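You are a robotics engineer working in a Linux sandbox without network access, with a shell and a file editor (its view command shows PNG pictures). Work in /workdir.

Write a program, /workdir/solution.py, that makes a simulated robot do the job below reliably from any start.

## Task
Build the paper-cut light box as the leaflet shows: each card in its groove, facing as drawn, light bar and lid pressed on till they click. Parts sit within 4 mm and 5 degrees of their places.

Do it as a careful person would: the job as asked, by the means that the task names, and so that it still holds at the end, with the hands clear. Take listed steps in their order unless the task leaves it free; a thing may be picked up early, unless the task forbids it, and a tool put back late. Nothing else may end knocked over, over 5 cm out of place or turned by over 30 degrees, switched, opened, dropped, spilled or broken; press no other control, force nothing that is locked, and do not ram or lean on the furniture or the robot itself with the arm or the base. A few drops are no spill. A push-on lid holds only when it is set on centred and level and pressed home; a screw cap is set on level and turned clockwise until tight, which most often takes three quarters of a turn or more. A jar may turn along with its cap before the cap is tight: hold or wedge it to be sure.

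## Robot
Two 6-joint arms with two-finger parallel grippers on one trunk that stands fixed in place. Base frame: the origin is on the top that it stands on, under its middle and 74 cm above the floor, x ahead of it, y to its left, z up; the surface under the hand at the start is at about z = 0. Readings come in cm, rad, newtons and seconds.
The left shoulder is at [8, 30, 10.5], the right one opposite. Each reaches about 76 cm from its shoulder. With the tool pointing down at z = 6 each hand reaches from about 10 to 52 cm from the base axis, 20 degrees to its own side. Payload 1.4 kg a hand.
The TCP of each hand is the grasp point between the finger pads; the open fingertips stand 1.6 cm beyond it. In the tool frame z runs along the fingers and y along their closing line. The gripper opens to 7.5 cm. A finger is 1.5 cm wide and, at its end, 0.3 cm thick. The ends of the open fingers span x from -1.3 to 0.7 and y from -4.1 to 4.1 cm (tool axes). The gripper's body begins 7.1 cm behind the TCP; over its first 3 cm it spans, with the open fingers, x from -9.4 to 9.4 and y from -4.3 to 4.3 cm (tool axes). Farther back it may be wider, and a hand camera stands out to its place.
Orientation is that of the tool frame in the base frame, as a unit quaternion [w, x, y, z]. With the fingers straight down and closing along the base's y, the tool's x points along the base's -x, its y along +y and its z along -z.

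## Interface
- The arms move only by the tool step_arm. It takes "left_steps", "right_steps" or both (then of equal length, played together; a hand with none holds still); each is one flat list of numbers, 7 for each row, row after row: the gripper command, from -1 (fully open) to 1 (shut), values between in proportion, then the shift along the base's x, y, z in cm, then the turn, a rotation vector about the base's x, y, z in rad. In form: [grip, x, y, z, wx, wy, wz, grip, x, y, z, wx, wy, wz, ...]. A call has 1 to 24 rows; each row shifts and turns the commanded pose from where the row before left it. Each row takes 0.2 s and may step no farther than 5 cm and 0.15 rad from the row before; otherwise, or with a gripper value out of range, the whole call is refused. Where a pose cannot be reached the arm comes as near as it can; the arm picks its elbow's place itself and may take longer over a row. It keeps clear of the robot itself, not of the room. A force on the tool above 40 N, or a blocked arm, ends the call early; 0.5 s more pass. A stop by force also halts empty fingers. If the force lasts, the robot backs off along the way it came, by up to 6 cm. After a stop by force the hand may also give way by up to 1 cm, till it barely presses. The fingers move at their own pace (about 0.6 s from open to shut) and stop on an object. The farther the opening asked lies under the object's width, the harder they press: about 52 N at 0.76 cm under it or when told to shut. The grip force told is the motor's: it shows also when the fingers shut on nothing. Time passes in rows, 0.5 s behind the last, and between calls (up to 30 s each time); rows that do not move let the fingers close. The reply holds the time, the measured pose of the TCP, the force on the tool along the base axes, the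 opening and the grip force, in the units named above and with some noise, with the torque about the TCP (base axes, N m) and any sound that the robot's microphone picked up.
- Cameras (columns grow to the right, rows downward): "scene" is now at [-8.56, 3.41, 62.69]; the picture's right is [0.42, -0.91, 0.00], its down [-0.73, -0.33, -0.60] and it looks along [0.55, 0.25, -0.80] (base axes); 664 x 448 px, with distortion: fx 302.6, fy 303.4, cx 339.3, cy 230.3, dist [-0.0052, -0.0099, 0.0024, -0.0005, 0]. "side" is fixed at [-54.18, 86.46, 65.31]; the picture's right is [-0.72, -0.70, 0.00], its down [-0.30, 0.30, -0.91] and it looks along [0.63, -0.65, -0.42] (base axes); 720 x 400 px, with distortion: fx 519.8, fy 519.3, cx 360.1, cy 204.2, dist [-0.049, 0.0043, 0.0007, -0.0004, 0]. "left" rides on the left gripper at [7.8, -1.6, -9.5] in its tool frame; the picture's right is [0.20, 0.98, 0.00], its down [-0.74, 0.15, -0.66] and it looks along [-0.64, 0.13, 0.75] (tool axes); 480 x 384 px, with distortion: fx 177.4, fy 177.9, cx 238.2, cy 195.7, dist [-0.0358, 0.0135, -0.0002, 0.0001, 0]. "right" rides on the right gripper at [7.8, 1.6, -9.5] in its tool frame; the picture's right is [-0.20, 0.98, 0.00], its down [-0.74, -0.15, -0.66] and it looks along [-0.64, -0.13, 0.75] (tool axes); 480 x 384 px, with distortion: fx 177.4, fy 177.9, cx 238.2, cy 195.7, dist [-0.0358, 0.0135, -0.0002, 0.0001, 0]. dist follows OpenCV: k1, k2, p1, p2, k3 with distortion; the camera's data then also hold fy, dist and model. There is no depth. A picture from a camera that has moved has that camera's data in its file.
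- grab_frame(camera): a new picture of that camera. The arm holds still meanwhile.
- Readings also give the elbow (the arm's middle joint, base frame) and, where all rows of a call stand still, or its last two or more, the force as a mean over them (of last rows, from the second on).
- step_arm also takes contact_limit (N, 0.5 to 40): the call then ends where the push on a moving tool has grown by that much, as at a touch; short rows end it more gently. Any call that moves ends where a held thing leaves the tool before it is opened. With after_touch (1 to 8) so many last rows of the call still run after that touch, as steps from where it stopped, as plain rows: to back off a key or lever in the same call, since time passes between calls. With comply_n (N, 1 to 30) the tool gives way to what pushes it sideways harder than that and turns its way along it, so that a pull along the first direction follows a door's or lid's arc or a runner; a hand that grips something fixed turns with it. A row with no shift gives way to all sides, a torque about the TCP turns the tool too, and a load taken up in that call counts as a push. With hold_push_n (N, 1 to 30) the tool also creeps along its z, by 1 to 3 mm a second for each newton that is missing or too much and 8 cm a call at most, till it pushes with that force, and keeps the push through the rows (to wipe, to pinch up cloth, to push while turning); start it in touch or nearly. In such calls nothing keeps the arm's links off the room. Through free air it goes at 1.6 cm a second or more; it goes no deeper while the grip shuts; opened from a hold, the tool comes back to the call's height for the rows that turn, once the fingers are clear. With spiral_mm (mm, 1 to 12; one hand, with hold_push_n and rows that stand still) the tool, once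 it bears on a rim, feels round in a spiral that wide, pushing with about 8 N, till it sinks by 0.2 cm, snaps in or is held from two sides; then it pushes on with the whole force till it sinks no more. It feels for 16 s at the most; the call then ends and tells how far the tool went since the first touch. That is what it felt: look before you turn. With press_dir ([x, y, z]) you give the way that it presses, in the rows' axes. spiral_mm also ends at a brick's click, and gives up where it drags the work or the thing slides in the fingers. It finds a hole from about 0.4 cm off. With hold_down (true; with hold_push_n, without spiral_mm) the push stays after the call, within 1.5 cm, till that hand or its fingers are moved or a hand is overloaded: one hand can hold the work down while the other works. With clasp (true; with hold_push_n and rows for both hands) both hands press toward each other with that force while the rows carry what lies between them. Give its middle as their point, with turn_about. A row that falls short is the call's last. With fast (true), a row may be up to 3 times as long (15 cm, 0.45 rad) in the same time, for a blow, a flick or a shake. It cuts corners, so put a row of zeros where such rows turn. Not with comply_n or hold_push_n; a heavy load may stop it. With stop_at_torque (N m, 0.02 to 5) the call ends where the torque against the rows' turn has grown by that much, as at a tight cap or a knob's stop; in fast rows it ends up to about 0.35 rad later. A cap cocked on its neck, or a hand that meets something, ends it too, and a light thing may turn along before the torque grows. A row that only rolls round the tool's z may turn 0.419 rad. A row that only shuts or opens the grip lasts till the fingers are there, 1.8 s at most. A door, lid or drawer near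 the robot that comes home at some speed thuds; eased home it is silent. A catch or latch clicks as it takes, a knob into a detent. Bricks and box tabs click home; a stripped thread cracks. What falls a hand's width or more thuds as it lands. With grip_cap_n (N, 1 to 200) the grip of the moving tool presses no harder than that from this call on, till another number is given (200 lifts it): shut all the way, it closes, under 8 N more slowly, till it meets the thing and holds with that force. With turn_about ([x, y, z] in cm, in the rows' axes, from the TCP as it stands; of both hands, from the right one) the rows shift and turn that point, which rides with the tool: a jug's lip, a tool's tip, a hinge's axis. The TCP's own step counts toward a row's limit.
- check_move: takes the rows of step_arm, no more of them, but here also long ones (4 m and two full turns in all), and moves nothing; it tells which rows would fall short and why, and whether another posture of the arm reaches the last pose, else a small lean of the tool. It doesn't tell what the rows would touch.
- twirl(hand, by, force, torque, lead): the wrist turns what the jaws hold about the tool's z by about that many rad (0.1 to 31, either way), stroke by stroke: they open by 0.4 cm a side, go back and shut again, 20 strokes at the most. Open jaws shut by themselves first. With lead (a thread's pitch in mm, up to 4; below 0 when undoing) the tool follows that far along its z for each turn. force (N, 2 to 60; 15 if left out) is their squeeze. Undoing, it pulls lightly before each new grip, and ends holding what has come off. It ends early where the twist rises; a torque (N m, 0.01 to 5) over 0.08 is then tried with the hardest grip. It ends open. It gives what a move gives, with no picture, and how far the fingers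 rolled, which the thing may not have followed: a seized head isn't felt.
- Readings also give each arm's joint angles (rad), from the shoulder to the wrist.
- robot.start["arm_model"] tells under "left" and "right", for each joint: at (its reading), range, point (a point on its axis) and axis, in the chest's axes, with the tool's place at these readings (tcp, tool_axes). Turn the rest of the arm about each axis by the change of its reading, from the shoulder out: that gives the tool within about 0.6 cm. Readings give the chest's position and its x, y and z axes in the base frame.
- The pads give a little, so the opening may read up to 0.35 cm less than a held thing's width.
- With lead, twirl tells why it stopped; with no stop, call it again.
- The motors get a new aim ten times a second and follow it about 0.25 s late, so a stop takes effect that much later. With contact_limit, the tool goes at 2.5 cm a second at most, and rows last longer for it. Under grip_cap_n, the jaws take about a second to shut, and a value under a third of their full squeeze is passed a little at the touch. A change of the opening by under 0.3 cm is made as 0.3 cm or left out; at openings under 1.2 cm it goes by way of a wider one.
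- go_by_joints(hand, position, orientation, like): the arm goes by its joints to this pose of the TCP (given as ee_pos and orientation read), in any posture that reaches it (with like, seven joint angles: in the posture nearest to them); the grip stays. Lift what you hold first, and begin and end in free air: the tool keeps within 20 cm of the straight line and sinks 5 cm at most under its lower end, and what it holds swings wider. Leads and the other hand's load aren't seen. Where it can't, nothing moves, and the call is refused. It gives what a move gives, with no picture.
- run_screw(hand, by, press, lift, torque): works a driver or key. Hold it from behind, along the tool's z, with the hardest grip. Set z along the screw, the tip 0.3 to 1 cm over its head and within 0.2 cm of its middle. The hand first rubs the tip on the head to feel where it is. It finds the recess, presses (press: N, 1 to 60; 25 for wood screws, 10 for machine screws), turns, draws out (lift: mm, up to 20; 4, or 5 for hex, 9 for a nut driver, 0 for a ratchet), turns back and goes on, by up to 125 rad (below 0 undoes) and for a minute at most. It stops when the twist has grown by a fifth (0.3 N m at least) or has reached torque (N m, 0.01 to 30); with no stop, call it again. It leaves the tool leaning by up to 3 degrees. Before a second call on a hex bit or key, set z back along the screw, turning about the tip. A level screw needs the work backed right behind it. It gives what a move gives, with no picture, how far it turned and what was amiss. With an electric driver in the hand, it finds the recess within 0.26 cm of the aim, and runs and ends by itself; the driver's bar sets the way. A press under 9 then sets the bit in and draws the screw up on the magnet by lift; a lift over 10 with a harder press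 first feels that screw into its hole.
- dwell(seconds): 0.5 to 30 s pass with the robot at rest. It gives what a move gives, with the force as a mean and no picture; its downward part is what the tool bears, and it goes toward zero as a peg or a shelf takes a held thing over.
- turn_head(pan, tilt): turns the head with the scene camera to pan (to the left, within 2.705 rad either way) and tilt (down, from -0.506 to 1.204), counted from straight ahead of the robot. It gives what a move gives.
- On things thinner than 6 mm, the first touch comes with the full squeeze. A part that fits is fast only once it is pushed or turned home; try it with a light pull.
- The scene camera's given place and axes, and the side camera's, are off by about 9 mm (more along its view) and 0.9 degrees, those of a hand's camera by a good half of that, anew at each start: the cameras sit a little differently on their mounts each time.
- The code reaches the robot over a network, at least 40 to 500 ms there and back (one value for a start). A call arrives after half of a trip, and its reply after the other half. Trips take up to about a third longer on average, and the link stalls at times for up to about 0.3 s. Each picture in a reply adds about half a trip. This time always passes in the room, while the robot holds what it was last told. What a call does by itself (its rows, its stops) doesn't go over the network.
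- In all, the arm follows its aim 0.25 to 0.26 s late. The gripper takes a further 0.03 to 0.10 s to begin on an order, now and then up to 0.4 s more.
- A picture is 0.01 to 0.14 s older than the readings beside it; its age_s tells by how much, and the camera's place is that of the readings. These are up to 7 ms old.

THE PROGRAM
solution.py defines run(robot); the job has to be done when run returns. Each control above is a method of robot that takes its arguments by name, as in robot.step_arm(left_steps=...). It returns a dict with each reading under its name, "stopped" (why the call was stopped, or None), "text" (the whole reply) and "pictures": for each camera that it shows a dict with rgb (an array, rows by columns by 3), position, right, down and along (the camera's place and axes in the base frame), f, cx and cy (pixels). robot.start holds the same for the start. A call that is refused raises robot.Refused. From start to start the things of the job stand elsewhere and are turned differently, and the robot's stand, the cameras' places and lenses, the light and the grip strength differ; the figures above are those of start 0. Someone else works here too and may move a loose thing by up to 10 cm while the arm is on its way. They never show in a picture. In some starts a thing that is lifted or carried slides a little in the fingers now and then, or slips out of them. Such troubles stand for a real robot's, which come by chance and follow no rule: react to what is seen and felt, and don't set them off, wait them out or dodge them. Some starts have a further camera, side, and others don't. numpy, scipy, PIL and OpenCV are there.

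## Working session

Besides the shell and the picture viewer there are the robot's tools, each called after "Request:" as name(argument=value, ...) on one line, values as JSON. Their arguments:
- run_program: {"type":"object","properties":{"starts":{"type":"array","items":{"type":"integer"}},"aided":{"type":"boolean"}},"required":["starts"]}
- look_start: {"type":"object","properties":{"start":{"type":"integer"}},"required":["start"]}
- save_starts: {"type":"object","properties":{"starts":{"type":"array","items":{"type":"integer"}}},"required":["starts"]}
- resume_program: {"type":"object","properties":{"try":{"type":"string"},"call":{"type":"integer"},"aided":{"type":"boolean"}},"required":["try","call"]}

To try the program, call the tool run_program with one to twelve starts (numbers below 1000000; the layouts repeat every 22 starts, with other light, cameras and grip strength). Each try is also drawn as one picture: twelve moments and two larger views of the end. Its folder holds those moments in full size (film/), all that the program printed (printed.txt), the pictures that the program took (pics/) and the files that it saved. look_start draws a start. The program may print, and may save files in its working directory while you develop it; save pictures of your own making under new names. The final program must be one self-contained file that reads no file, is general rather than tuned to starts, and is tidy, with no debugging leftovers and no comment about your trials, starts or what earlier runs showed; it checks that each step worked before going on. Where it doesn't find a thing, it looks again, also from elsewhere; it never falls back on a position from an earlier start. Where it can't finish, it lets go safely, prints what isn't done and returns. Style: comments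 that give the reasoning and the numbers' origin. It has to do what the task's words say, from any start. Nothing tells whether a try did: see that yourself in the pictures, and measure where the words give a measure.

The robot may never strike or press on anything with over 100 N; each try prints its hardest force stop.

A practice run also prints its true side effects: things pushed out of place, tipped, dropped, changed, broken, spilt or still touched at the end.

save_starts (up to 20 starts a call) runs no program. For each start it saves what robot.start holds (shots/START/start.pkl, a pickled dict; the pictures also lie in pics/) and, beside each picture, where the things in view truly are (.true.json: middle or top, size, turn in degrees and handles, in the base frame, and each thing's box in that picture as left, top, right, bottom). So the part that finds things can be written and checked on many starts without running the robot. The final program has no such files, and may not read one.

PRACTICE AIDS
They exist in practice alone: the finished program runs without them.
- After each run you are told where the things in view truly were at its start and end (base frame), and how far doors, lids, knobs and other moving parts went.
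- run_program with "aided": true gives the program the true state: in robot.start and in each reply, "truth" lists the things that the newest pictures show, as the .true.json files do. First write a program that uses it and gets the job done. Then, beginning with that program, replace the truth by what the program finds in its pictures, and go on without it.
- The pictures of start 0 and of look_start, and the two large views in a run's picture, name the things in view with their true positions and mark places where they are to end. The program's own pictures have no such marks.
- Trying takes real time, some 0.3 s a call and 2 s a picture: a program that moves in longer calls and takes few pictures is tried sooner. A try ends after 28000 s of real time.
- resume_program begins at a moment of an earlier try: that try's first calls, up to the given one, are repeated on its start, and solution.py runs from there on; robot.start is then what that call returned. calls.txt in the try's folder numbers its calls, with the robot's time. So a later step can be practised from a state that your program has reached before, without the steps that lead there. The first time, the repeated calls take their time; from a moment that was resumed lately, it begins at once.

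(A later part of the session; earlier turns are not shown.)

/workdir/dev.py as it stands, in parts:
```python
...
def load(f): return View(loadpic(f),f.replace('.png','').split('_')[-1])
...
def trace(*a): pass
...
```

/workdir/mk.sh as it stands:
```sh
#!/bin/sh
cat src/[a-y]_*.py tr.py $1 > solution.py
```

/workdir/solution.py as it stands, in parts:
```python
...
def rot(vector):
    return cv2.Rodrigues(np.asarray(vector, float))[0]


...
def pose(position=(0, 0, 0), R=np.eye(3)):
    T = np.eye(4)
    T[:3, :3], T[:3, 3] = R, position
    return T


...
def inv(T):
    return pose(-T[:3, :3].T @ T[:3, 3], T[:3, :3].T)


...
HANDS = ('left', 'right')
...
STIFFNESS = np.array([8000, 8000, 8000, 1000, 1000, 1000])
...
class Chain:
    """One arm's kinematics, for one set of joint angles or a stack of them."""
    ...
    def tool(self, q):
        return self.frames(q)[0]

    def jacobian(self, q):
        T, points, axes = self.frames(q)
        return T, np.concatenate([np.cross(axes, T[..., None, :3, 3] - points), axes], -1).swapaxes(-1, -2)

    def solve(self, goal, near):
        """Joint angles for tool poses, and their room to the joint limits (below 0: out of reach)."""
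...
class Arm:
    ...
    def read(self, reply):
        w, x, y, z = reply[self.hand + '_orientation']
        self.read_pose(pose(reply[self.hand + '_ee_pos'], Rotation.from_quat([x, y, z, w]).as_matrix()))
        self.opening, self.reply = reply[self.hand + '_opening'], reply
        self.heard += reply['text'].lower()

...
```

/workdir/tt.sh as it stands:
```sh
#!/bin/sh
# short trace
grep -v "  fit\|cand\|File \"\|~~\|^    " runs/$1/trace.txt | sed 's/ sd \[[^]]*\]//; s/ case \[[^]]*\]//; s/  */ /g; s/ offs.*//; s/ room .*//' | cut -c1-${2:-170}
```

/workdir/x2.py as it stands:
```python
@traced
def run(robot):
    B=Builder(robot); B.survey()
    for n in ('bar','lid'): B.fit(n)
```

```bash
cd /workdir
cat > t22.py <<'EOF'
exec(open('dev.py').read())
def calls(d):
    ims,rec,start=pickle.load(open('runs/'+d+'/trace.pkl','rb'))
    ch={h:Chain(start,h) for h in HANDS}; cmd={h:ch[h].tool(ch[h].at) for h in HANDS}; aim={h:ch[h].at for h in HANDS}
    for i,(k,kw,r) in enumerate(rec):
        if k=='step_arm':
            h='left' if 'left_steps' in kw else 'right'; rows=np.reshape(kw[h+'_steps'],(-1,7))
            for row in rows:
                cmd[h]=pose(cmd[h][:3,3]+row[1:4],rot(row[4:])@cmd[h][:3,:3]); aim[h]=ch[h].solve(cmd[h],aim[h])[0]
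            w,x,y,z=r[h+'_orientation']; R=pose(r[h+'_ee_pos'],Rotation.from_quat([x,y,z,w]).as_matrix()); q=ch[h].solve(R,aim[h])[0]
            J=ch[h].jacobian(q)[1]; G=-np.linalg.pinv(J[:3].T)*STIFFNESS; F=np.array(r[h+'_wrist_force'])
            delta=np.linalg.solve(G@np.linalg.inv(J)[:,:3],F-G@(aim[h]-q))
            yield dict(i=i+1,h=h,rows=rows,t=r['clock'],err=cmd[h][:3,3]-R[:3,3],delta=delta,F=F,aim=aim[h],q=q,r=r,pos=R[:3,3])
if __name__=='__main__':
    for c in calls(sys.argv[1]):
        if int(sys.argv[2])<=c['i']<=int(sys.argv[3]) and c['h']=='left': print('%3d %2d %5.1f'%(c['i'],len(c['rows']),c['t']),'mv',' '.join('%5.1f'%x for x in c['rows'][:,1:4].sum(0)),' err',' '.join('%5.2f'%x for x in c['err']),' off',' '.join('%5.2f'%x for x in c['delta']),' j4 %.3f %.3f'%(c['aim'][3],c['q'][3]))
EOF
python t22.py 014_start1 30 135; python t22.py 014_start0 60 80
```

```text
 31  3  90.8 mv   0.0   0.0   0.0  err  0.06 -0.16 -0.41  off  0.06  0.30  0.23  j4 0.847 0.867
 32  3  92.5 mv   0.0   0.0   0.0  err -0.04 -0.16 -0.45  off  0.08  0.29  0.31  j4 0.847 0.865
 33  9  95.2 mv   0.4  -0.1   4.3  err  0.23 -0.13  0.70  off  0.03  0.14 -0.16  j4 1.021 1.001
 36 24 106.8 mv  20.7   4.6  18.6  err  0.23 -0.41  0.01  off -0.92 -0.23  1.33  j4 1.158 1.132
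 37 24 112.5 mv  -3.1 -31.5 -21.6  err -0.54  0.65 -0.84  off  0.01  0.15  0.79  j4 1.452 1.429
 38  6 114.5 mv   1.3   0.1  -2.1  err  0.37  0.69 -1.31  off -0.15 -0.11  0.65  j4 1.337 1.368
 41  5 118.0 mv  -0.1  -1.0   2.3  err  0.33 -0.18  0.85  off  0.07  0.17 -2.13  j4 1.347 1.366
 44  3 121.0 mv  -0.5  -0.1   0.4  err -0.07 -0.27  1.22  off  0.08  0.04 -2.30  j4 1.367 1.367
 47  3 123.9 mv   0.6   0.3  -0.2  err  0.39 -0.16  1.07  off  0.04 -0.14 -2.21  j4 1.337 1.360
 50  3 126.8 mv   0.1   0.0   0.2  err  0.34 -0.11  1.03  off -0.08 -0.09 -2.46  j4 1.334 1.350
 53  4 130.0 mv  -0.7  -0.1  -2.3  err -0.32  0.05 -0.93  off -0.18 -0.07 -0.33  j4 1.312 1.328
 54  3 132.1 mv   0.0   0.0   0.0  err -0.34  0.01 -0.97  off  0.18  0.26  0.79  j4 1.312 1.331
 55 11 135.2 mv   0.4  -0.1   6.5  err -0.07 -0.09  1.75  off  0.27 -0.17 -0.95  j4 1.484 1.469
 58  3 138.3 mv   0.0   0.0   0.0  err -0.03 -0.05  1.67  off  0.26 -0.33 -0.98  j4 1.484 1.471
 59 24 144.2 mv   1.4   1.5   1.6  err  0.51  0.01  0.84  off  0.23 -0.10 -2.57  j4 1.215 1.231
 60  8 146.7 mv  -0.4   1.8  -3.2  err  0.19 -0.14  0.82  off  0.18  0.00 -1.95  j4 1.170 1.188
 62  7 149.7 mv  -0.0   0.3  -3.1  err -0.14  0.11 -1.09  off -0.09  0.01  0.18  j4 1.125 1.145
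 64  4 152.1 mv  -0.3  -0.4   0.7  err -0.17 -0.27 -0.30  off  0.10  0.07  1.61  j4 1.178 1.158
 66  3 154.3 mv   1.1  -0.4  -0.3  err  0.60 -0.37 -0.27  off -0.10  0.11  0.89  j4 1.129 1.144
 68  6 157.1 mv  -1.1   0.8  -2.6  err -0.14  0.15 -1.13  off -0.08  0.18  0.41  j4 1.070 1.086
 70  3 159.5 mv   0.0   0.0   0.0  err -0.13  0.15 -1.10  off -0.10  0.20  0.48  j4 1.070 1.087
 71  3 161.1 mv   0.0   0.0   0.0  err -0.13  0.16 -1.09  off -0.01 -0.13  0.00  j4 1.070 1.087
 72 10 164.0 mv   0.2  -0.2   5.5  err  0.29 -0.18  1.64  off  0.14 -0.01 -0.45  j4 1.225 1.202
 75 24 171.4 mv  -6.9  -0.9  12.5  err -1.01  0.06  0.33  off  0.56 -0.33 -1.20  j4 1.177 1.159
 76  8 173.9 mv  -4.6   1.9  -3.9  err -0.84 -0.06  0.16  off  0.37 -0.07 -0.94  j4 1.202 1.194
 79  6 177.7 mv   1.7  -0.7  -1.9  err  0.14 -0.28 -0.65  off  0.05  0.04  0.18  j4 1.113 1.140
 82 21 184.3 mv  -0.1   0.2   1.3  err  0.16  0.02  0.23  off  0.00 -0.01  0.03  j4 1.135 1.143
 85 21 191.0 mv   0.1  -0.0  -0.0  err  0.14  0.02  0.25  off  0.07 -0.02 -0.29  j4 1.131 1.134
 88  6 194.7 mv   0.3  -0.1  -2.3  err  0.23 -0.13 -0.68  off -0.15  0.06  0.15  j4 1.082 1.100
 89  4 196.4 mv  -0.9   0.9  -0.6  err -0.69  0.58 -0.80  off -0.10  0.04  0.22  j4 1.130 1.109
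 92  6 200.1 mv   0.7  -0.6  -0.3  err  0.12  0.18  0.16  off  0.02 -0.06  1.01  j4 1.132 1.115
 95  6 203.8 mv   0.2  -0.3  -2.2  err  0.29  0.06 -1.71  off -0.02 -0.05  0.30  j4 1.070 1.111
 98  4 207.1 mv  -0.6   0.4   0.0  err -0.36  0.40 -1.67  off -0.03 -0.09  0.64  j4 1.103 1.111
101  5 210.5 mv  -0.6   0.5  -1.0  err -0.94  0.86 -2.63  off -0.15  0.11  0.20  j4 1.112 1.113
104  5 214.1 mv  -0.7   0.5  -1.0  err -1.57  1.41 -3.45  off  0.04  0.18  0.12  j4 1.121 1.112
107  5 217.6 mv  -0.7   0.5  -0.9  err -2.18  1.86 -3.93  off  0.10  0.06  0.44  j4 1.130 1.112
110  5 221.2 mv  -0.7   0.5  -0.8  err -2.80  2.39 -4.70  off -0.09  0.04 -0.16  j4 1.139 1.113
113 13 226.4 mv   3.3  -2.6   4.8  err  0.23 -0.01 -0.56  off -0.05 -0.15  0.17  j4 1.094 1.112
116  3 230.1 mv   0.0   0.0   0.0  err  0.25 -0.00 -0.60  off -0.38  0.11  0.72  j4 1.094 1.113
117  9 232.8 mv  -0.2  -0.0   4.2  err  0.01 -0.03  0.12  off -0.03  0.15  1.00  j4 1.272 1.253
120 17 238.7 mv   8.3  16.6   9.9  err  0.53  0.46  1.43  off  0.33  0.02 -0.53  j4 1.189 1.211
122  3 241.4 mv   0.0   0.0   0.0  err  0.47  0.45  1.37  off  0.33 -0.09 -0.47  j4 1.189 1.208
123 22 246.8 mv   2.0 -34.5 -18.4  err -0.41 -0.16 -0.71  off -0.52  0.44  3.32  j4 1.479 1.471
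125  6 249.5 mv  -0.0  -0.6   0.3  err -0.37 -0.60  1.51  off  0.48 -0.89 -4.19  j4 1.365 1.398
127  4 251.8 mv   0.2   0.2   0.5  err -0.12 -0.40  1.63  off  0.57 -0.81 -3.87  j4 1.361 1.393
129  3 254.0 mv   0.2   0.2   0.1  err  0.14 -0.32  1.67  off  0.46 -0.57 -3.61  j4 1.358 1.381
131  5 256.5 mv  -0.0  -0.2  -1.6  err  0.12 -0.35  1.55  off  0.21 -0.68 -3.63  j4 1.284 1.316
133  3 258.8 mv   0.0   0.0   0.0  err  0.15 -0.33  1.54  off  0.29 -0.58 -3.32  j4 1.284 1.316
134  3 260.5 mv   0.0   0.0   0.0  err  0.14 -0.31  1.53  off  0.35 -0.48 -2.56  j4 1.284 1.318
135  8 262.9 mv  -0.4   0.5   1.8  err -0.20  0.09 -0.67  off -0.51  0.71  3.33  j4 1.481 1.465
 62  4 121.0 mv  -0.1  -0.4  -1.0  err  0.40 -2.34 -5.03  off  0.10  0.02 -0.25  j4 1.200 1.365
 65 12 124.8 mv   0.0   2.2   5.1  err  0.22 -0.22 -0.43  off -0.04 -0.02  0.09  j4 1.347 1.361
 68  3 126.9 mv   0.0   0.0   0.0  err  0.21 -0.22 -0.44  off -0.09  0.22  0.26  j4 1.347 1.361
 69 11 129.7 mv  -0.4   0.4   5.1  err -0.05 -0.02  1.22  off  0.11 -0.14 -0.55  j4 1.475 1.454
 72 17 134.6 mv   8.5  16.6   6.7  err  0.63  0.20  1.37  off  0.18 -0.00 -0.25  j4 1.262 1.283
 74  3 136.6 mv   0.0   0.0   0.0  err  0.63  0.24  1.37  off  0.70  0.07 -1.08  j4 1.262 1.285
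```

```bash
cd /workdir && cat > t23.py <<'EOF'
exec(open('t22.py').read().split("if __name__")[0])
p=None
for c in calls(sys.argv[1]):
    if c['h']!='left': continue
    if int(sys.argv[2])<=c['i']<=int(sys.argv[3]): print('%3d %2d'%(c['i'],len(c['rows'])),'err',' '.join('%5.2f'%x for x in c['err']),' lag',' '.join('%4d'%x for x in (c['aim']-c['q'])*1e3),' daim',' '.join('%4d'%x for x in np.clip((c['aim']-p['aim'])*1e3,-99,99)),' dq',' '.join('%4d'%x for x in np.clip((c['q']-p['q'])*1e3,-99,99)),c['F'],c['r']['left_torque'])
    p=c
EOF
python t23.py 014_start1 36 60; python t23.py 014_start1 120 135; python t23.py 014_start0 68 75; tail -4 runs/014_start0/calls.txt | cut -c1-300
```

```text
 36 24 err  0.23 -0.41  0.01  lag    5   20  -26   25  -24  -28  daim   99   99  -99   99  -99  -99  dq   99   99  -99   99  -99  -99 [-5.7 -2.4 -6.6] [0.1, -0.02, 0.13]
 37 24 err -0.54  0.65 -0.84  lag    4   24    7   23   21  -17  daim   99   99  -99   99   99  -99  dq   99   99  -99   99   99  -99 [-1.2  0.8  2.2] [-0.13, -0.04, 0.12]
 38  6 err  0.37  0.69 -1.31  lag  -11   18   25  -30   18  -13  daim  -22    8   58  -99    0    0  dq   -6   14   40  -61    2   -3 [-0.2 -1.7  2.7] [0.25, 0.07, 0.03]
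 41  5 err  0.33 -0.18  0.85  lag    8  -33   14  -19   20  -13  daim   25  -55  -10    9    4   -3  dq    5   -3    0   -2    2   -4 [ 8.3 -4.9  0.2] [0.0, 0.19, 0.11]
 44  3 err -0.07 -0.27  1.22  lag    6  -39    8    0   -2  -16  daim   -1   -7   -3   20  -25   -3  dq    0   -1    1    0   -2    0 [ 8.1 -4.5 -0.5] [0.0, 0.01, 0.06]
 47  3 err  0.39 -0.16  1.07  lag  -10  -43   17  -23  -18  -12  daim  -23   -9   16  -29  -22   -3  dq   -7   -5    8   -6   -6   -7 [ 6.8 -6.  -0.5] [0.21, 0.02, 0.05]
 50  3 err  0.34 -0.11  1.03  lag  -10  -38   12  -16  -18  -12  daim   -2   -7    2   -2   -1    0  dq   -2  -12    8   -9    0   -1 [ 8.1 -6.8  0.2] [0.15, 0.03, 0.08]
 53  4 err -0.32  0.05 -0.93  lag    6   14   18  -16    5   12  daim   25   54   17  -22   34   45  dq    8    1   11  -22   10   20 [ 4.  -0.7  3.8] [0.09, 0.1, -0.13]
 54  3 err -0.34  0.01 -0.97  lag    8   13   20  -18    7   11  daim    0    0    0    0    0    0  dq   -1    0   -2    2   -1    0 [-0.3  0.2  1.3] [0.01, 0.01, 0.02]
 55 11 err -0.07 -0.09  1.75  lag    4  -38  -13   15    5   18  daim   -3  -67  -99   99   -1    5  dq    0  -15  -99   99    1   -1 [ 0.9  0.3 -4. ] [-0.12, -0.04, -0.07]
 58  3 err -0.03 -0.05  1.67  lag    3  -38  -10   12    5   12  daim    0    0    0    0    0    0  dq    0    0   -3    2    0    6 [ 0.7  0.9 -3.4] [-0.11, -0.08, -0.08]
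 59 24 err  0.51  0.01  0.84  lag    1  -27    4  -15   22   39  daim  -99  -99   99  -99   99   99  dq  -99  -99   99  -99   99   99 [ 8.6 -4.8  3.6] [-0.05, 0.13, -0.12]
 60  8 err  0.19 -0.14  0.82  lag    9  -33   15  -18   18   17  daim   19  -55   99  -45   99   99  dq   11  -48   99  -42   99   99 [ 7.6 -2.8  1.2] [-0.06, 0.17, -0.06]
120 17 err  0.53  0.46  1.43  lag   -3  -18  -22  -21   26   22  daim  -99  -99  -99  -82   99   99  dq  -99  -90  -99  -41   99   99 [ 0.8 -1.3 -2.4] [-0.04, 0.12, -0.14]
122  3 err  0.47  0.45  1.37  lag   -4  -17  -21  -18   22   16  daim    0    0    0    0    0    0  dq    0    0    0   -2    4    6 [ 0.5 -0.6 -2.5] [-0.04, 0.11, -0.12]
123 22 err -0.41 -0.16 -0.71  lag    1   15    0    8  -21  -19  daim   99   99  -99   99  -99  -99  dq   99   99  -99   99  -99  -99 [-10.1  11.2  -4.2] [0.0, -0.16, 0.09]
125  6 err -0.37 -0.60  1.51  lag    7  -52   37  -33  -17   17  daim    6  -73   99  -99   -3   39  dq    0   -5   86  -73   -7    2 [ 12.7 -10.2   3.4] [0.15, -0.02, -0.09]
127  4 err -0.12 -0.40  1.63  lag    8  -54   35  -32    3   17  daim    1  -14    7   -3   22    2  dq    0  -12   10   -4    2    1 [10.9 -8.9  2.8] [0.06, 0.06, -0.09]
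129  3 err  0.14 -0.32  1.67  lag    9  -43   14  -22   21   18  daim    1   -6    5   -2   23    1  dq    0  -16   25  -12    5    0 [10.7 -8.9  2. ] [-0.01, 0.12, -0.1]
131  5 err  0.12 -0.35  1.55  lag    8  -48   28  -31   15   16  daim    1   -8   80  -73   -4    0  dq    2   -4   67  -64    2    2 [11.4 -8.8  1.7] [-0.04, 0.15, -0.07]
133  3 err  0.15 -0.33  1.54  lag    7  -48   27  -31   15   14  daim    0    0    0    0    0    0  dq    0    0    0    0    0    2 [10.  -8.1  1.3] [0.0, 0.11, -0.09]
134  3 err  0.14 -0.31  1.53  lag    7  -49   30  -33   15   15  daim    0    0    0    0    0    0  dq    0    1   -2    1    0   -1 [ 7.6 -6.1  0.1] [0.0, 0.12, -0.13]
135  8 err -0.20  0.09 -0.67  lag    7   23  -16   15   15   15  daim    0   79  -99   99    0    0  dq    0    7  -99   99    0    0 [-9.5 10.7 -4.9] [-0.15, -0.01, -0.11]
 68  3 err  0.21 -0.22 -0.44  lag    1   12    2  -14    1   -1  daim    0    0    0    0    0    0  dq    0    0    0    0    1    0 [-0.4 -0.2  1.2] [0.06, 0.07, 0.01]
 69 11 err -0.05 -0.02  1.22  lag   -6  -21  -28   20  -16  -12  daim  -44  -78  -99   99  -77  -45  dq  -36  -44  -96   93  -59  -34 [-0.3 -0.8 -4.6] [0.04, -0.13, 0.05]
 72 17 err  0.63  0.20  1.37  lag    0  -16  -24  -20   15   20  daim  -99  -99  -67  -99   99   99  dq  -99  -99  -71  -99   99   99 [-0.6 -0.3 -4.2] [-0.06, 0.11, -0.1]
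 74  3 err  0.63  0.24  1.37  lag   -1  -18  -22  -23   17   21  daim    0    0    0    0    0    0  dq    0    1   -2    2   -2   -1 [ 0.6 -0.9  0.4] [-0.02, 0.0, -0.01]
71 130.4 s grab_frame
72 134.6 s step_arm
73 134.7 s grab_frame
74 136.6 s step_arm
```

```bash
cd /workdir && ls && wc -l src/*.py && cat mk.sh tt.sh tr.py x2.py
```

```text
cal.pkl
cams005.pkl
dev.py
dev0.py
fit0.py
mk.sh
mont.py
pics
runs
shots
show.py
solution.py
src
src_v1
start0
t1.py
t10.py
t11.py
t12.py
t13.py
t14.py
t15.py
t16.py
t17.py
t18.py
t19.py
t2.py
t20.py
t21.py
t22.py
t23.py
t3.py
t4.py
t5.py
t6.py
t7.py
t8.py
t9.py
tr.py
tt.sh
v
x1.py
x2.py
x3.py
  126 src/a_geom.py
  158 src/b_shapes.py
  265 src/c_vision.py
  158 src/d_arm.py
   22 src/e1.py
   35 src/e2.py
   42 src/e3.py
  156 src/e_scene.py
   26 src/exp.py
  158 src/f_plan.py
  280 src/g_job.py
   49 src/kin.py
   23 src/vis0.py
 1498 total
#!/bin/sh
cat src/[a-y]_*.py tr.py $1 > solution.py
#!/bin/sh
# short trace
grep -v "  fit\|cand\|File \"\|~~\|^    " runs/$1/trace.txt | sed 's/ sd \[[^]]*\]//; s/ case \[[^]]*\]//; s/  */ /g; s/ offs.*//; s/ room .*//' | cut -c1-${2:-170}

import pickle, traceback, time
np.set_printoptions(precision=2,suppress=True,linewidth=200)
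def tw(t): return np.r_[t[:3],np.degrees(t[3:])]
class TR: log=open('trace.txt','w'); ims={}; B=None; n=0; calls=0; clock=0; rec=[]
def say(*a): print('[%d %.0fs]'%(TR.calls,TR.clock),*a,file=TR.log,flush=True)
class Spy:
    def __init__(s,r): s.r=r; s.start=r.start; s.Refused=r.Refused
    def __getattr__(s,k):
        def f(**kw):
            TR.calls+=1; r=getattr(s.r,k)(**kw); TR.clock=r.get('clock',TR.clock)
            TR.rec.append((k,kw,{a:({c:{x:y for x,y in p.items() if x!='rgb'} for c,p in b.items()} if a=='pictures' else b) for a,b in r.items()}))
            if k!='grab_frame':
                ex=[l for l in r['text'].split('\n') if l and not l.startswith(('clock','left_','right_','chest','head')) and 'joints allow' not in l]
                if ex: say('!!',ex)
            return r
        return f
def trace(k,*a):
    S=TR.B.scene if TR.B else None
    if k=='fit':
        v,n,f,e,moved=a; say('  fit',v.camera,n,'%.2f'%f.support,len(f.worth),tw(gap(e,f.M)),'MOVED' if moved else '')
        TR.ims.setdefault('%03d_%s'%(TR.calls,v.camera),[]).append((n,f.outline.uv.astype(np.float32),f.worth.astype(np.float16),f.M))
    elif k=='candidate':
        n,T,sc,f=a
        if sc>.55: say('  cand',n,T[:2,3],'%.2f %.2f'%(sc,f.support if f else 0))
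    elif k=='held':
        n=a[0]; T=S.relative(n,'case'); c=lower_corners(n,T); C=S.place('case'); d=S.belief.doubt(lambda s:S.relative(n,'case',s))
        say('held',n,'ends',(c[0]+c[2])/2-[SEATS[n][0,3],0,RIM],(c[1]+c[3])/2-[SEATS[n][0,3],0,RIM],'rot',np.degrees(rotvec(T[:3,:3])),'sd',tw(np.sqrt(np.diag(d))),'case',tw(gap(np.eye(4),C)),'F',S.arms[S.carrier[n]].reply[S.carrier[n]+'_wrist_force'])
    elif k=='grip':
        n,g=a
        if g is None: say('grip',n,None); return
        T=g.tool; say('== grip',n,'%s yaw %d tilt %d y %.1f lean %d worth %.1f'%(g.hand,np.degrees(np.arctan2(-T[0,1],T[1,1])),np.degrees(np.arctan2(-T[2,0],-T[2,2])),xf(T,[0,0,1.65])[1],round(np.degrees(np.arcsin(T[2,1]))),g.worth),'room',S.arms[g.hand].chain.room(g.q),'offs',np.degrees(S.belief[g.hand+' joints']))
    else: say(*[tw(x) if getattr(x,'shape',0)==(6,) else x for x in a])
def traced(job):
    def run(robot):
        init=Builder.__init__
        def hook(s,r): init(s,r); TR.B=s
        Builder.__init__=hook; t=time.process_time()
        try: job(Spy(robot))
        except Exception: say(traceback.format_exc()); print(traceback.format_exc()[-300:])
        finally: say('cpu',time.process_time()-t); pickle.dump((TR.ims,TR.rec,robot.start),open('trace.pkl','wb'))
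    return run
@traced
def run(robot):
    B=Builder(robot); B.survey()
    for n in ('bar','lid'): B.fit(n)
```

```bash
cd /workdir && cat src/a_geom.py src/b_shapes.py
```

```text
"""Build the paper-cut light box: light bar, seven cards from back to front, lid.

The arms are read several degrees and millimetres off, while a card has about
1 mm of play in the case. So nothing is placed by the readings alone. Models of
the kit's parts are fitted to the edges in the pictures, and one Kalman filter
keeps the parts' places together with the errors of the arms and cameras. Each
part is lined up over its seat by these fits, lowered, and looked at again.

Units are cm, rad and N, unless degrees are named. A pose is a 4 x 4 matrix.
"""
import itertools
from collections import namedtuple

import cv2
import numpy as np
from scipy.spatial import ConvexHull
from scipy.spatial.transform import Rotation

X, Y, Z = np.eye(3)


class Trouble(Exception):
    """A step did not work; the text says what was seen."""


# ------------------------------------------------------------------ geometry

def rot(vector):
    return cv2.Rodrigues(np.asarray(vector, float))[0]


def rotvec(R):
    return Rotation.from_matrix(R).as_rotvec()


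def pose(position=(0, 0, 0), R=np.eye(3)):
    T = np.eye(4)
    T[:3, :3], T[:3, 3] = R, position
    return T


def turn(axis, degrees):
    return pose(R=rot(axis * np.radians(degrees)))


def inv(T):
    return pose(-T[:3, :3].T @ T[:3, 3], T[:3, :3].T)


def xf(T, points):
    return np.asarray(points, float) @ T[:3, :3].T + T[:3, 3]


def nudge(twist):
    """The pose for a shift (first three numbers) and a rotation vector."""
    return pose(twist[:3], rot(twist[3:]))


def gap(A, B):
    """The twist, in A's axes, that leads from pose A to pose B."""
    D = inv(A) @ B
    return np.concatenate([D[:3, 3], rotvec(D[:3, :3])])


def between(A, B, share):
    return A @ nudge(gap(A, B) * share)


def norm(v):
    return np.linalg.norm(v, axis=-1)


def unit(v):
    return v / (norm(v)[..., None] + 1e-12)


def squared_up(axes):
    """The rotation whose columns are these slightly rounded axes."""
    return Rotation.from_matrix(np.array(axes, float).T).as_matrix()


def spread(cm, degrees):
    """Standard deviations of a twist; each argument is one number or three."""
    return np.concatenate([np.ones(3) * cm, np.ones(3) * np.radians(degrees)])


def corners(low, high):
    return np.array(list(itertools.product(*zip(low, high))), float)


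def boxes(*spans):
    """Boxes given by opposite corners, as matrices that stretch and shift a cube of side 2."""
    return np.array([pose(np.add(a, b) / 2, np.diag(np.abs(np.subtract(b, a)) / 2)) for a, b in spans])


def box_distance(A, B):
    """How far boxes are apart at least, by the best of their 15 separating axes."""
    A, B = np.broadcast_arrays(A, B)
    a, b = A[..., :3, :3].swapaxes(-1, -2), B[..., :3, :3].swapaxes(-1, -2)
    crossed = np.cross(a[..., :, None, :], b[..., None, :, :]).reshape(a.shape[:-2] + (9, 3))
    axes = unit(np.concatenate([a, b, crossed + 1e-7], -2))
    reach = np.abs(axes @ np.concatenate([A[..., :3, :3], B[..., :3, :3]], -1)).sum(-1)
    return (np.abs(axes @ (A - B)[..., :3, 3:])[..., 0] - reach).max(-1)


def box_corners(stack):
    return [xf(box, corners((-1, -1, -1), (1, 1, 1))) for box in stack]


def hull_planes(solids):
    """The face planes of convex solids, padded to one array."""
    faces = [np.unique(ConvexHull(s).equations.round(5), axis=0) for s in solids]
    most = max(map(len, faces))
    return np.array([f[np.arange(most) % len(f)] for f in faces])


def hidden(points, eye, planes, grown):
    """Which points lie behind one of the solids, each grown by so many cm."""
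    start = np.einsum('skc,nc->nsk', planes[..., :3], points) + planes[..., 3] - grown
    rise = planes[..., :3] @ eye + planes[..., 3] - grown - start
    cut = -start / np.where(np.abs(rise) < 1e-9, 1e-9, rise)
    enter = np.where(rise <= -1e-9, cut, 0).max(-1)
    leave = np.where(rise > -1e-9, cut, 1).min(-1)
    return (np.maximum(enter, 0) < np.minimum(leave, 1)).any(-1)


# ------------------------------------------------------------ shapes of the kit
# All measures and colours are the kit's own, taken from rectified close-ups.

# An edge lies between two faces, given by their normals. It counts only on the
# outline, unless it is a crease, which shows between its own faces too. Shade
# is +1 where the first face is the brighter side and -1 where the thing is
# darker than its background; tint is the colour on the thing's side.
Edge = namedtuple('Edge', 'start end first second shade crease tint', defaults=(0, False, (np.nan,) * 3))


class Shape:
    """A rigid thing: convex solids, edges to fit, and pairs of points (one on it,
    one just off it) by which to search for its colour."""

    def __init__(self, solids, edges, colour=None, probes=None, step=0.3):
        self.planes, self.colour, self.probes = hull_planes(solids), colour, probes
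        self.boxes = boxes(*[(solid.min(0), solid.max(0)) for solid in solids])
        self.low, self.high = np.vstack(solids).min(0), np.vstack(solids).max(0)
        rows = []
        for number, edge in enumerate(edges):
            a, b = np.array(edge.start, float), np.array(edge.end, float)
            count = max(1, round(norm(b - a) / step))
            rows += [(a + (b - a) * (i + 0.5) / count, unit(b - a), number, *edge[2:]) for i in range(count)]
        (self.point, self.along, self.edge, self.first, self.second,
         self.shade, self.crease, self.tint) = map(np.array, zip(*rows))


def chroma(rgb):
    """Colour without brightness; the offset calms the grain of dark pixels."""
    log = np.log(np.add(rgb, 20.0))
    return log - log.mean(-1, keepdims=True)


def box_edges(low, high):
    """The top, upright and foot edges of a box."""
    top, upright, foot = [], [], []
    for first, second in ((2, 0), (2, 1), (0, 1)):
        for i, j in itertools.product((0, 1), repeat=2):
            a, b = np.array(low, float), np.array(high, float)
            a[first] = b[first] = (low, high)[i][first]
            a[second] = b[second] = (low, high)[j][second]
            group = upright if first == 0 else top if i else foot
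            group.append(Edge(a, b, np.eye(3)[first] * (2 * i - 1), np.eye(3)[second] * (2 * j - 1)))
    return top, upright, foot


def styled(edges, **style):
    return [edge._replace(**style) for edge in edges]


def astride(edges, inward, outward):
    """Eight probes along each edge, so far in from and out beyond their second face."""
    return np.array([(point - inward * edge.second, point + outward * edge.second) for edge in edges
                     for point in np.linspace(edge.start, edge.end, 17)[1::2]])


# The case's axes: origin in the middle of its foot, x from the window to the
# back wall, z up. The other parts' axes are parallel to these once in place.
MAT = 0.9                                          # height of the cutting mat
CASE_X, CASE_Y, RIM, WALL = 6.7, 7.5, 10.6, 0.4
INNER_X, INNER_Y, RIB_Y = CASE_X - WALL, CASE_Y - WALL, 6.6
GROOVES = [2.1 - 1.3 * i for i in range(7)]        # x, from back to front
GROOVE_HALF = 0.14
WINDOW_Y, WINDOW_LOW, WINDOW_HIGH = 6.25, 1.2, 9.2
CARD_X, CARD_Y, CARD_Z = 0.1, 7.0, 10.0
BAR_X, BAR_Y, BAR_Z = 0.8, 6.95, 1.6
LID_X, LID_Y, LID_Z, KNOB_RADIUS, KNOB_TOP = 7.1, 7.9, 1.1, 0.9, 3.0
FINGERTIP = 1.65                                   # along the tool's z


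def case_shape():
    """Light comes from above, so rim and ribs are brighter than what is beside them."""
    top, upright, foot = box_edges((-CASE_X, -CASE_Y, 0.8), (CASE_X, CASE_Y, RIM))
    edges = styled(top, shade=1, crease=True) + upright
    walls = [((INNER_X, -CASE_Y, 0), (CASE_X, CASE_Y, RIM)),
             ((-CASE_X, -CASE_Y, WINDOW_HIGH), (-INNER_X, CASE_Y, RIM)),
             ((-CASE_X, -CASE_Y, 0), (-INNER_X, CASE_Y, WINDOW_LOW))]
    for s in (-1, 1):
        walls += [((-CASE_X, s * INNER_Y, 0), (CASE_X, s * CASE_Y, RIM)),
                  ((-CASE_X, s * WINDOW_Y, 0), (-INNER_X, s * CASE_Y, RIM)),
                  ((-CASE_X, s * RIB_Y, 0), (2.6, s * CASE_Y, RIM))]
        edges.append(Edge((s * INNER_X, -RIB_Y, RIM), (s * INNER_X, RIB_Y, RIM), Z, -s * X, 1, True))
        edges.append(Edge((2.7, s * INNER_Y, RIM), (INNER_X, s * INNER_Y, RIM), Z, -s * Y, 1, True))
        for x in GROOVES:
            for side in (-1, 1) if x > GROOVES[-1] else (1,):
                lip = x + side * GROOVE_HALF
                edges.append(Edge((lip, s * RIB_Y, 3), (lip, s * RIB_Y, RIM - 1), -s * Y, -side * X, 1, True))
    for x, face in ((-CASE_X, -X), (-INNER_X, X)):
        edges.append(Edge((x, -WINDOW_Y, WINDOW_HIGH), (x, WINDOW_Y, WINDOW_HIGH), face, -Z))
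        edges += [Edge((x, s * WINDOW_Y, WINDOW_LOW), (x, s * WINDOW_Y, WINDOW_HIGH), face, -s * Y) for s in (-1, 1)]
    return Shape([corners(*wall) for wall in walls], edges, (150, 144, 128), astride(top + foot, 0.5, 0.9))


def card_shape(colour, sill=None, reach=6.0):
    """A card. Most are frames, open above their picture's sill from the left bar to y = -reach."""
    low, high, inner, lintel = (-CARD_X, -CARD_Y, 0), (CARD_X, CARD_Y, CARD_Z), CARD_Y - 1.0, CARD_Z - 1.4
    top, upright, foot = box_edges(low, high)
    edges, solids = top + upright + foot, [(low, high)]
    if sill is not None:
        solids = [(low, (CARD_X, CARD_Y, sill)), (low, (CARD_X, -reach, CARD_Z)),
                  ((-CARD_X, inner, 0), high), ((-CARD_X, -CARD_Y, lintel), high)]
        for s in (-1, 1):
            edges.append(Edge((s * CARD_X, -reach, lintel), (s * CARD_X, inner, lintel), s * X, -Z))
            edges += [Edge((s * CARD_X, end * inner, sill), (s * CARD_X, end * inner, lintel), s * X, -end * Y)
                      for end in ((-1, 1) if reach == inner else (1,))]
    probes = astride([top[0]._replace(second=Z)] + upright[:2], 0.55, 0.7)
    shape = Shape([corners(*solid) for solid in solids], styled(edges, tint=colour), colour, probes)
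    shape.boxes = boxes((low, high))
    return shape


def bar_shape():
    low, high, grey = (-BAR_X, -BAR_Y, 0), (BAR_X, BAR_Y, BAR_Z), (161, 161, 163)
    top, upright, foot = box_edges(low, high)
    edges = styled(top, crease=True) + upright + foot
    dot = [((0, y, BAR_Z), (0, 0, BAR_Z)) for y in (-4, -3, -2, -1.2, 1.2, 2, 3, 4)]      # its black button
    probes = np.vstack([astride(top[:2], 0.6, 1.2), astride(top[2:], 0.6, 1.0)[1::2], dot])
    return Shape([corners(low, high)], edges, grey, probes)


def lid_shape():
    low, high, pink, red = (-LID_X, -LID_Y, 0), (LID_X, LID_Y, LID_Z), (218, 148, 148), (85, 5, 25)
    top, upright, foot = box_edges(low, high)
    knob = corners((-KNOB_RADIUS, -KNOB_RADIUS, LID_Z), (KNOB_RADIUS, KNOB_RADIUS, KNOB_TOP))
    edges = styled(top, crease=True, tint=pink) + styled(upright + foot, tint=red)
    return Shape([corners(low, high), knob], edges, pink, astride(top, 0.6, 0.6))


def finger_shape(side):
    """A finger in the tool's axes with the jaws shut: a plate that thickens from
    its tip, straight on the camera's side and slanted on the other."""
    levels = ((FINGERTIP, 0.23, -0.69), (0.4, 0.45, -1.6), (-0.9, 0.67, -2.54),      # z, thickness, slanted side's x
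              (-2.3, 1.22, -3.55), (-5, 2.29, -6), (-6.5, 2.4, -6))
    straight = [(0.635, side * thickness, z) for z, thickness, _ in levels]
    slanted = [(x, 0, z) for z, _, x in levels]
    edges = [Edge(straight[0], straight[2], X, side * Y), Edge(straight[2], straight[4], X, side * Y),
             Edge(slanted[0], slanted[3], -side * Y, -X)]
    cuts = [corners(a, b) for a, b in zip(slanted, straight)]
    solids = [np.vstack(pair) for pair in zip(cuts, cuts[1:])] + [corners((-9.4, 0, -6.5), (-6, side * 1.9, -4.9))]
    return Shape(solids, styled(edges, shade=-1, crease=True), step=0.15)


# The cards in the leaflet's order, from the back groove to the front one.
CARDS = {'sky': card_shape((5, 36, 80)),
         'hill': card_shape((72, 44, 96), sill=6),
         'fir': card_shape((18, 78, 74), sill=6),
         'tree': card_shape((130, 73, 6), sill=1, reach=1.5),
         'owl': card_shape((148, 88, 97), sill=1),
         'grass': card_shape((50, 92, 24), sill=2),
         'mount': card_shape((115, 111, 99))}
SHAPES = {'case': case_shape(), 'bar': bar_shape(), **CARDS, 'lid': lid_shape()}
SEATS = {'bar': pose((4.0, 0, 7.9)), **{name: pose((x, 0, WALL)) for name, x in zip(CARDS, GROOVES)},
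         'lid': pose((0, 0, RIM - 0.8))}
# The leaflets lean back at 36 degrees from just behind the mat, which ends 24 cm behind the case's middle.
LEAFLETS = pose((24, 0, -MAT)) @ turn(Y, 36) @ boxes(((0, -100, 0), (2, 30, 33)))
FINGERS = {side: finger_shape(side) for side in (-1, 1)}
```

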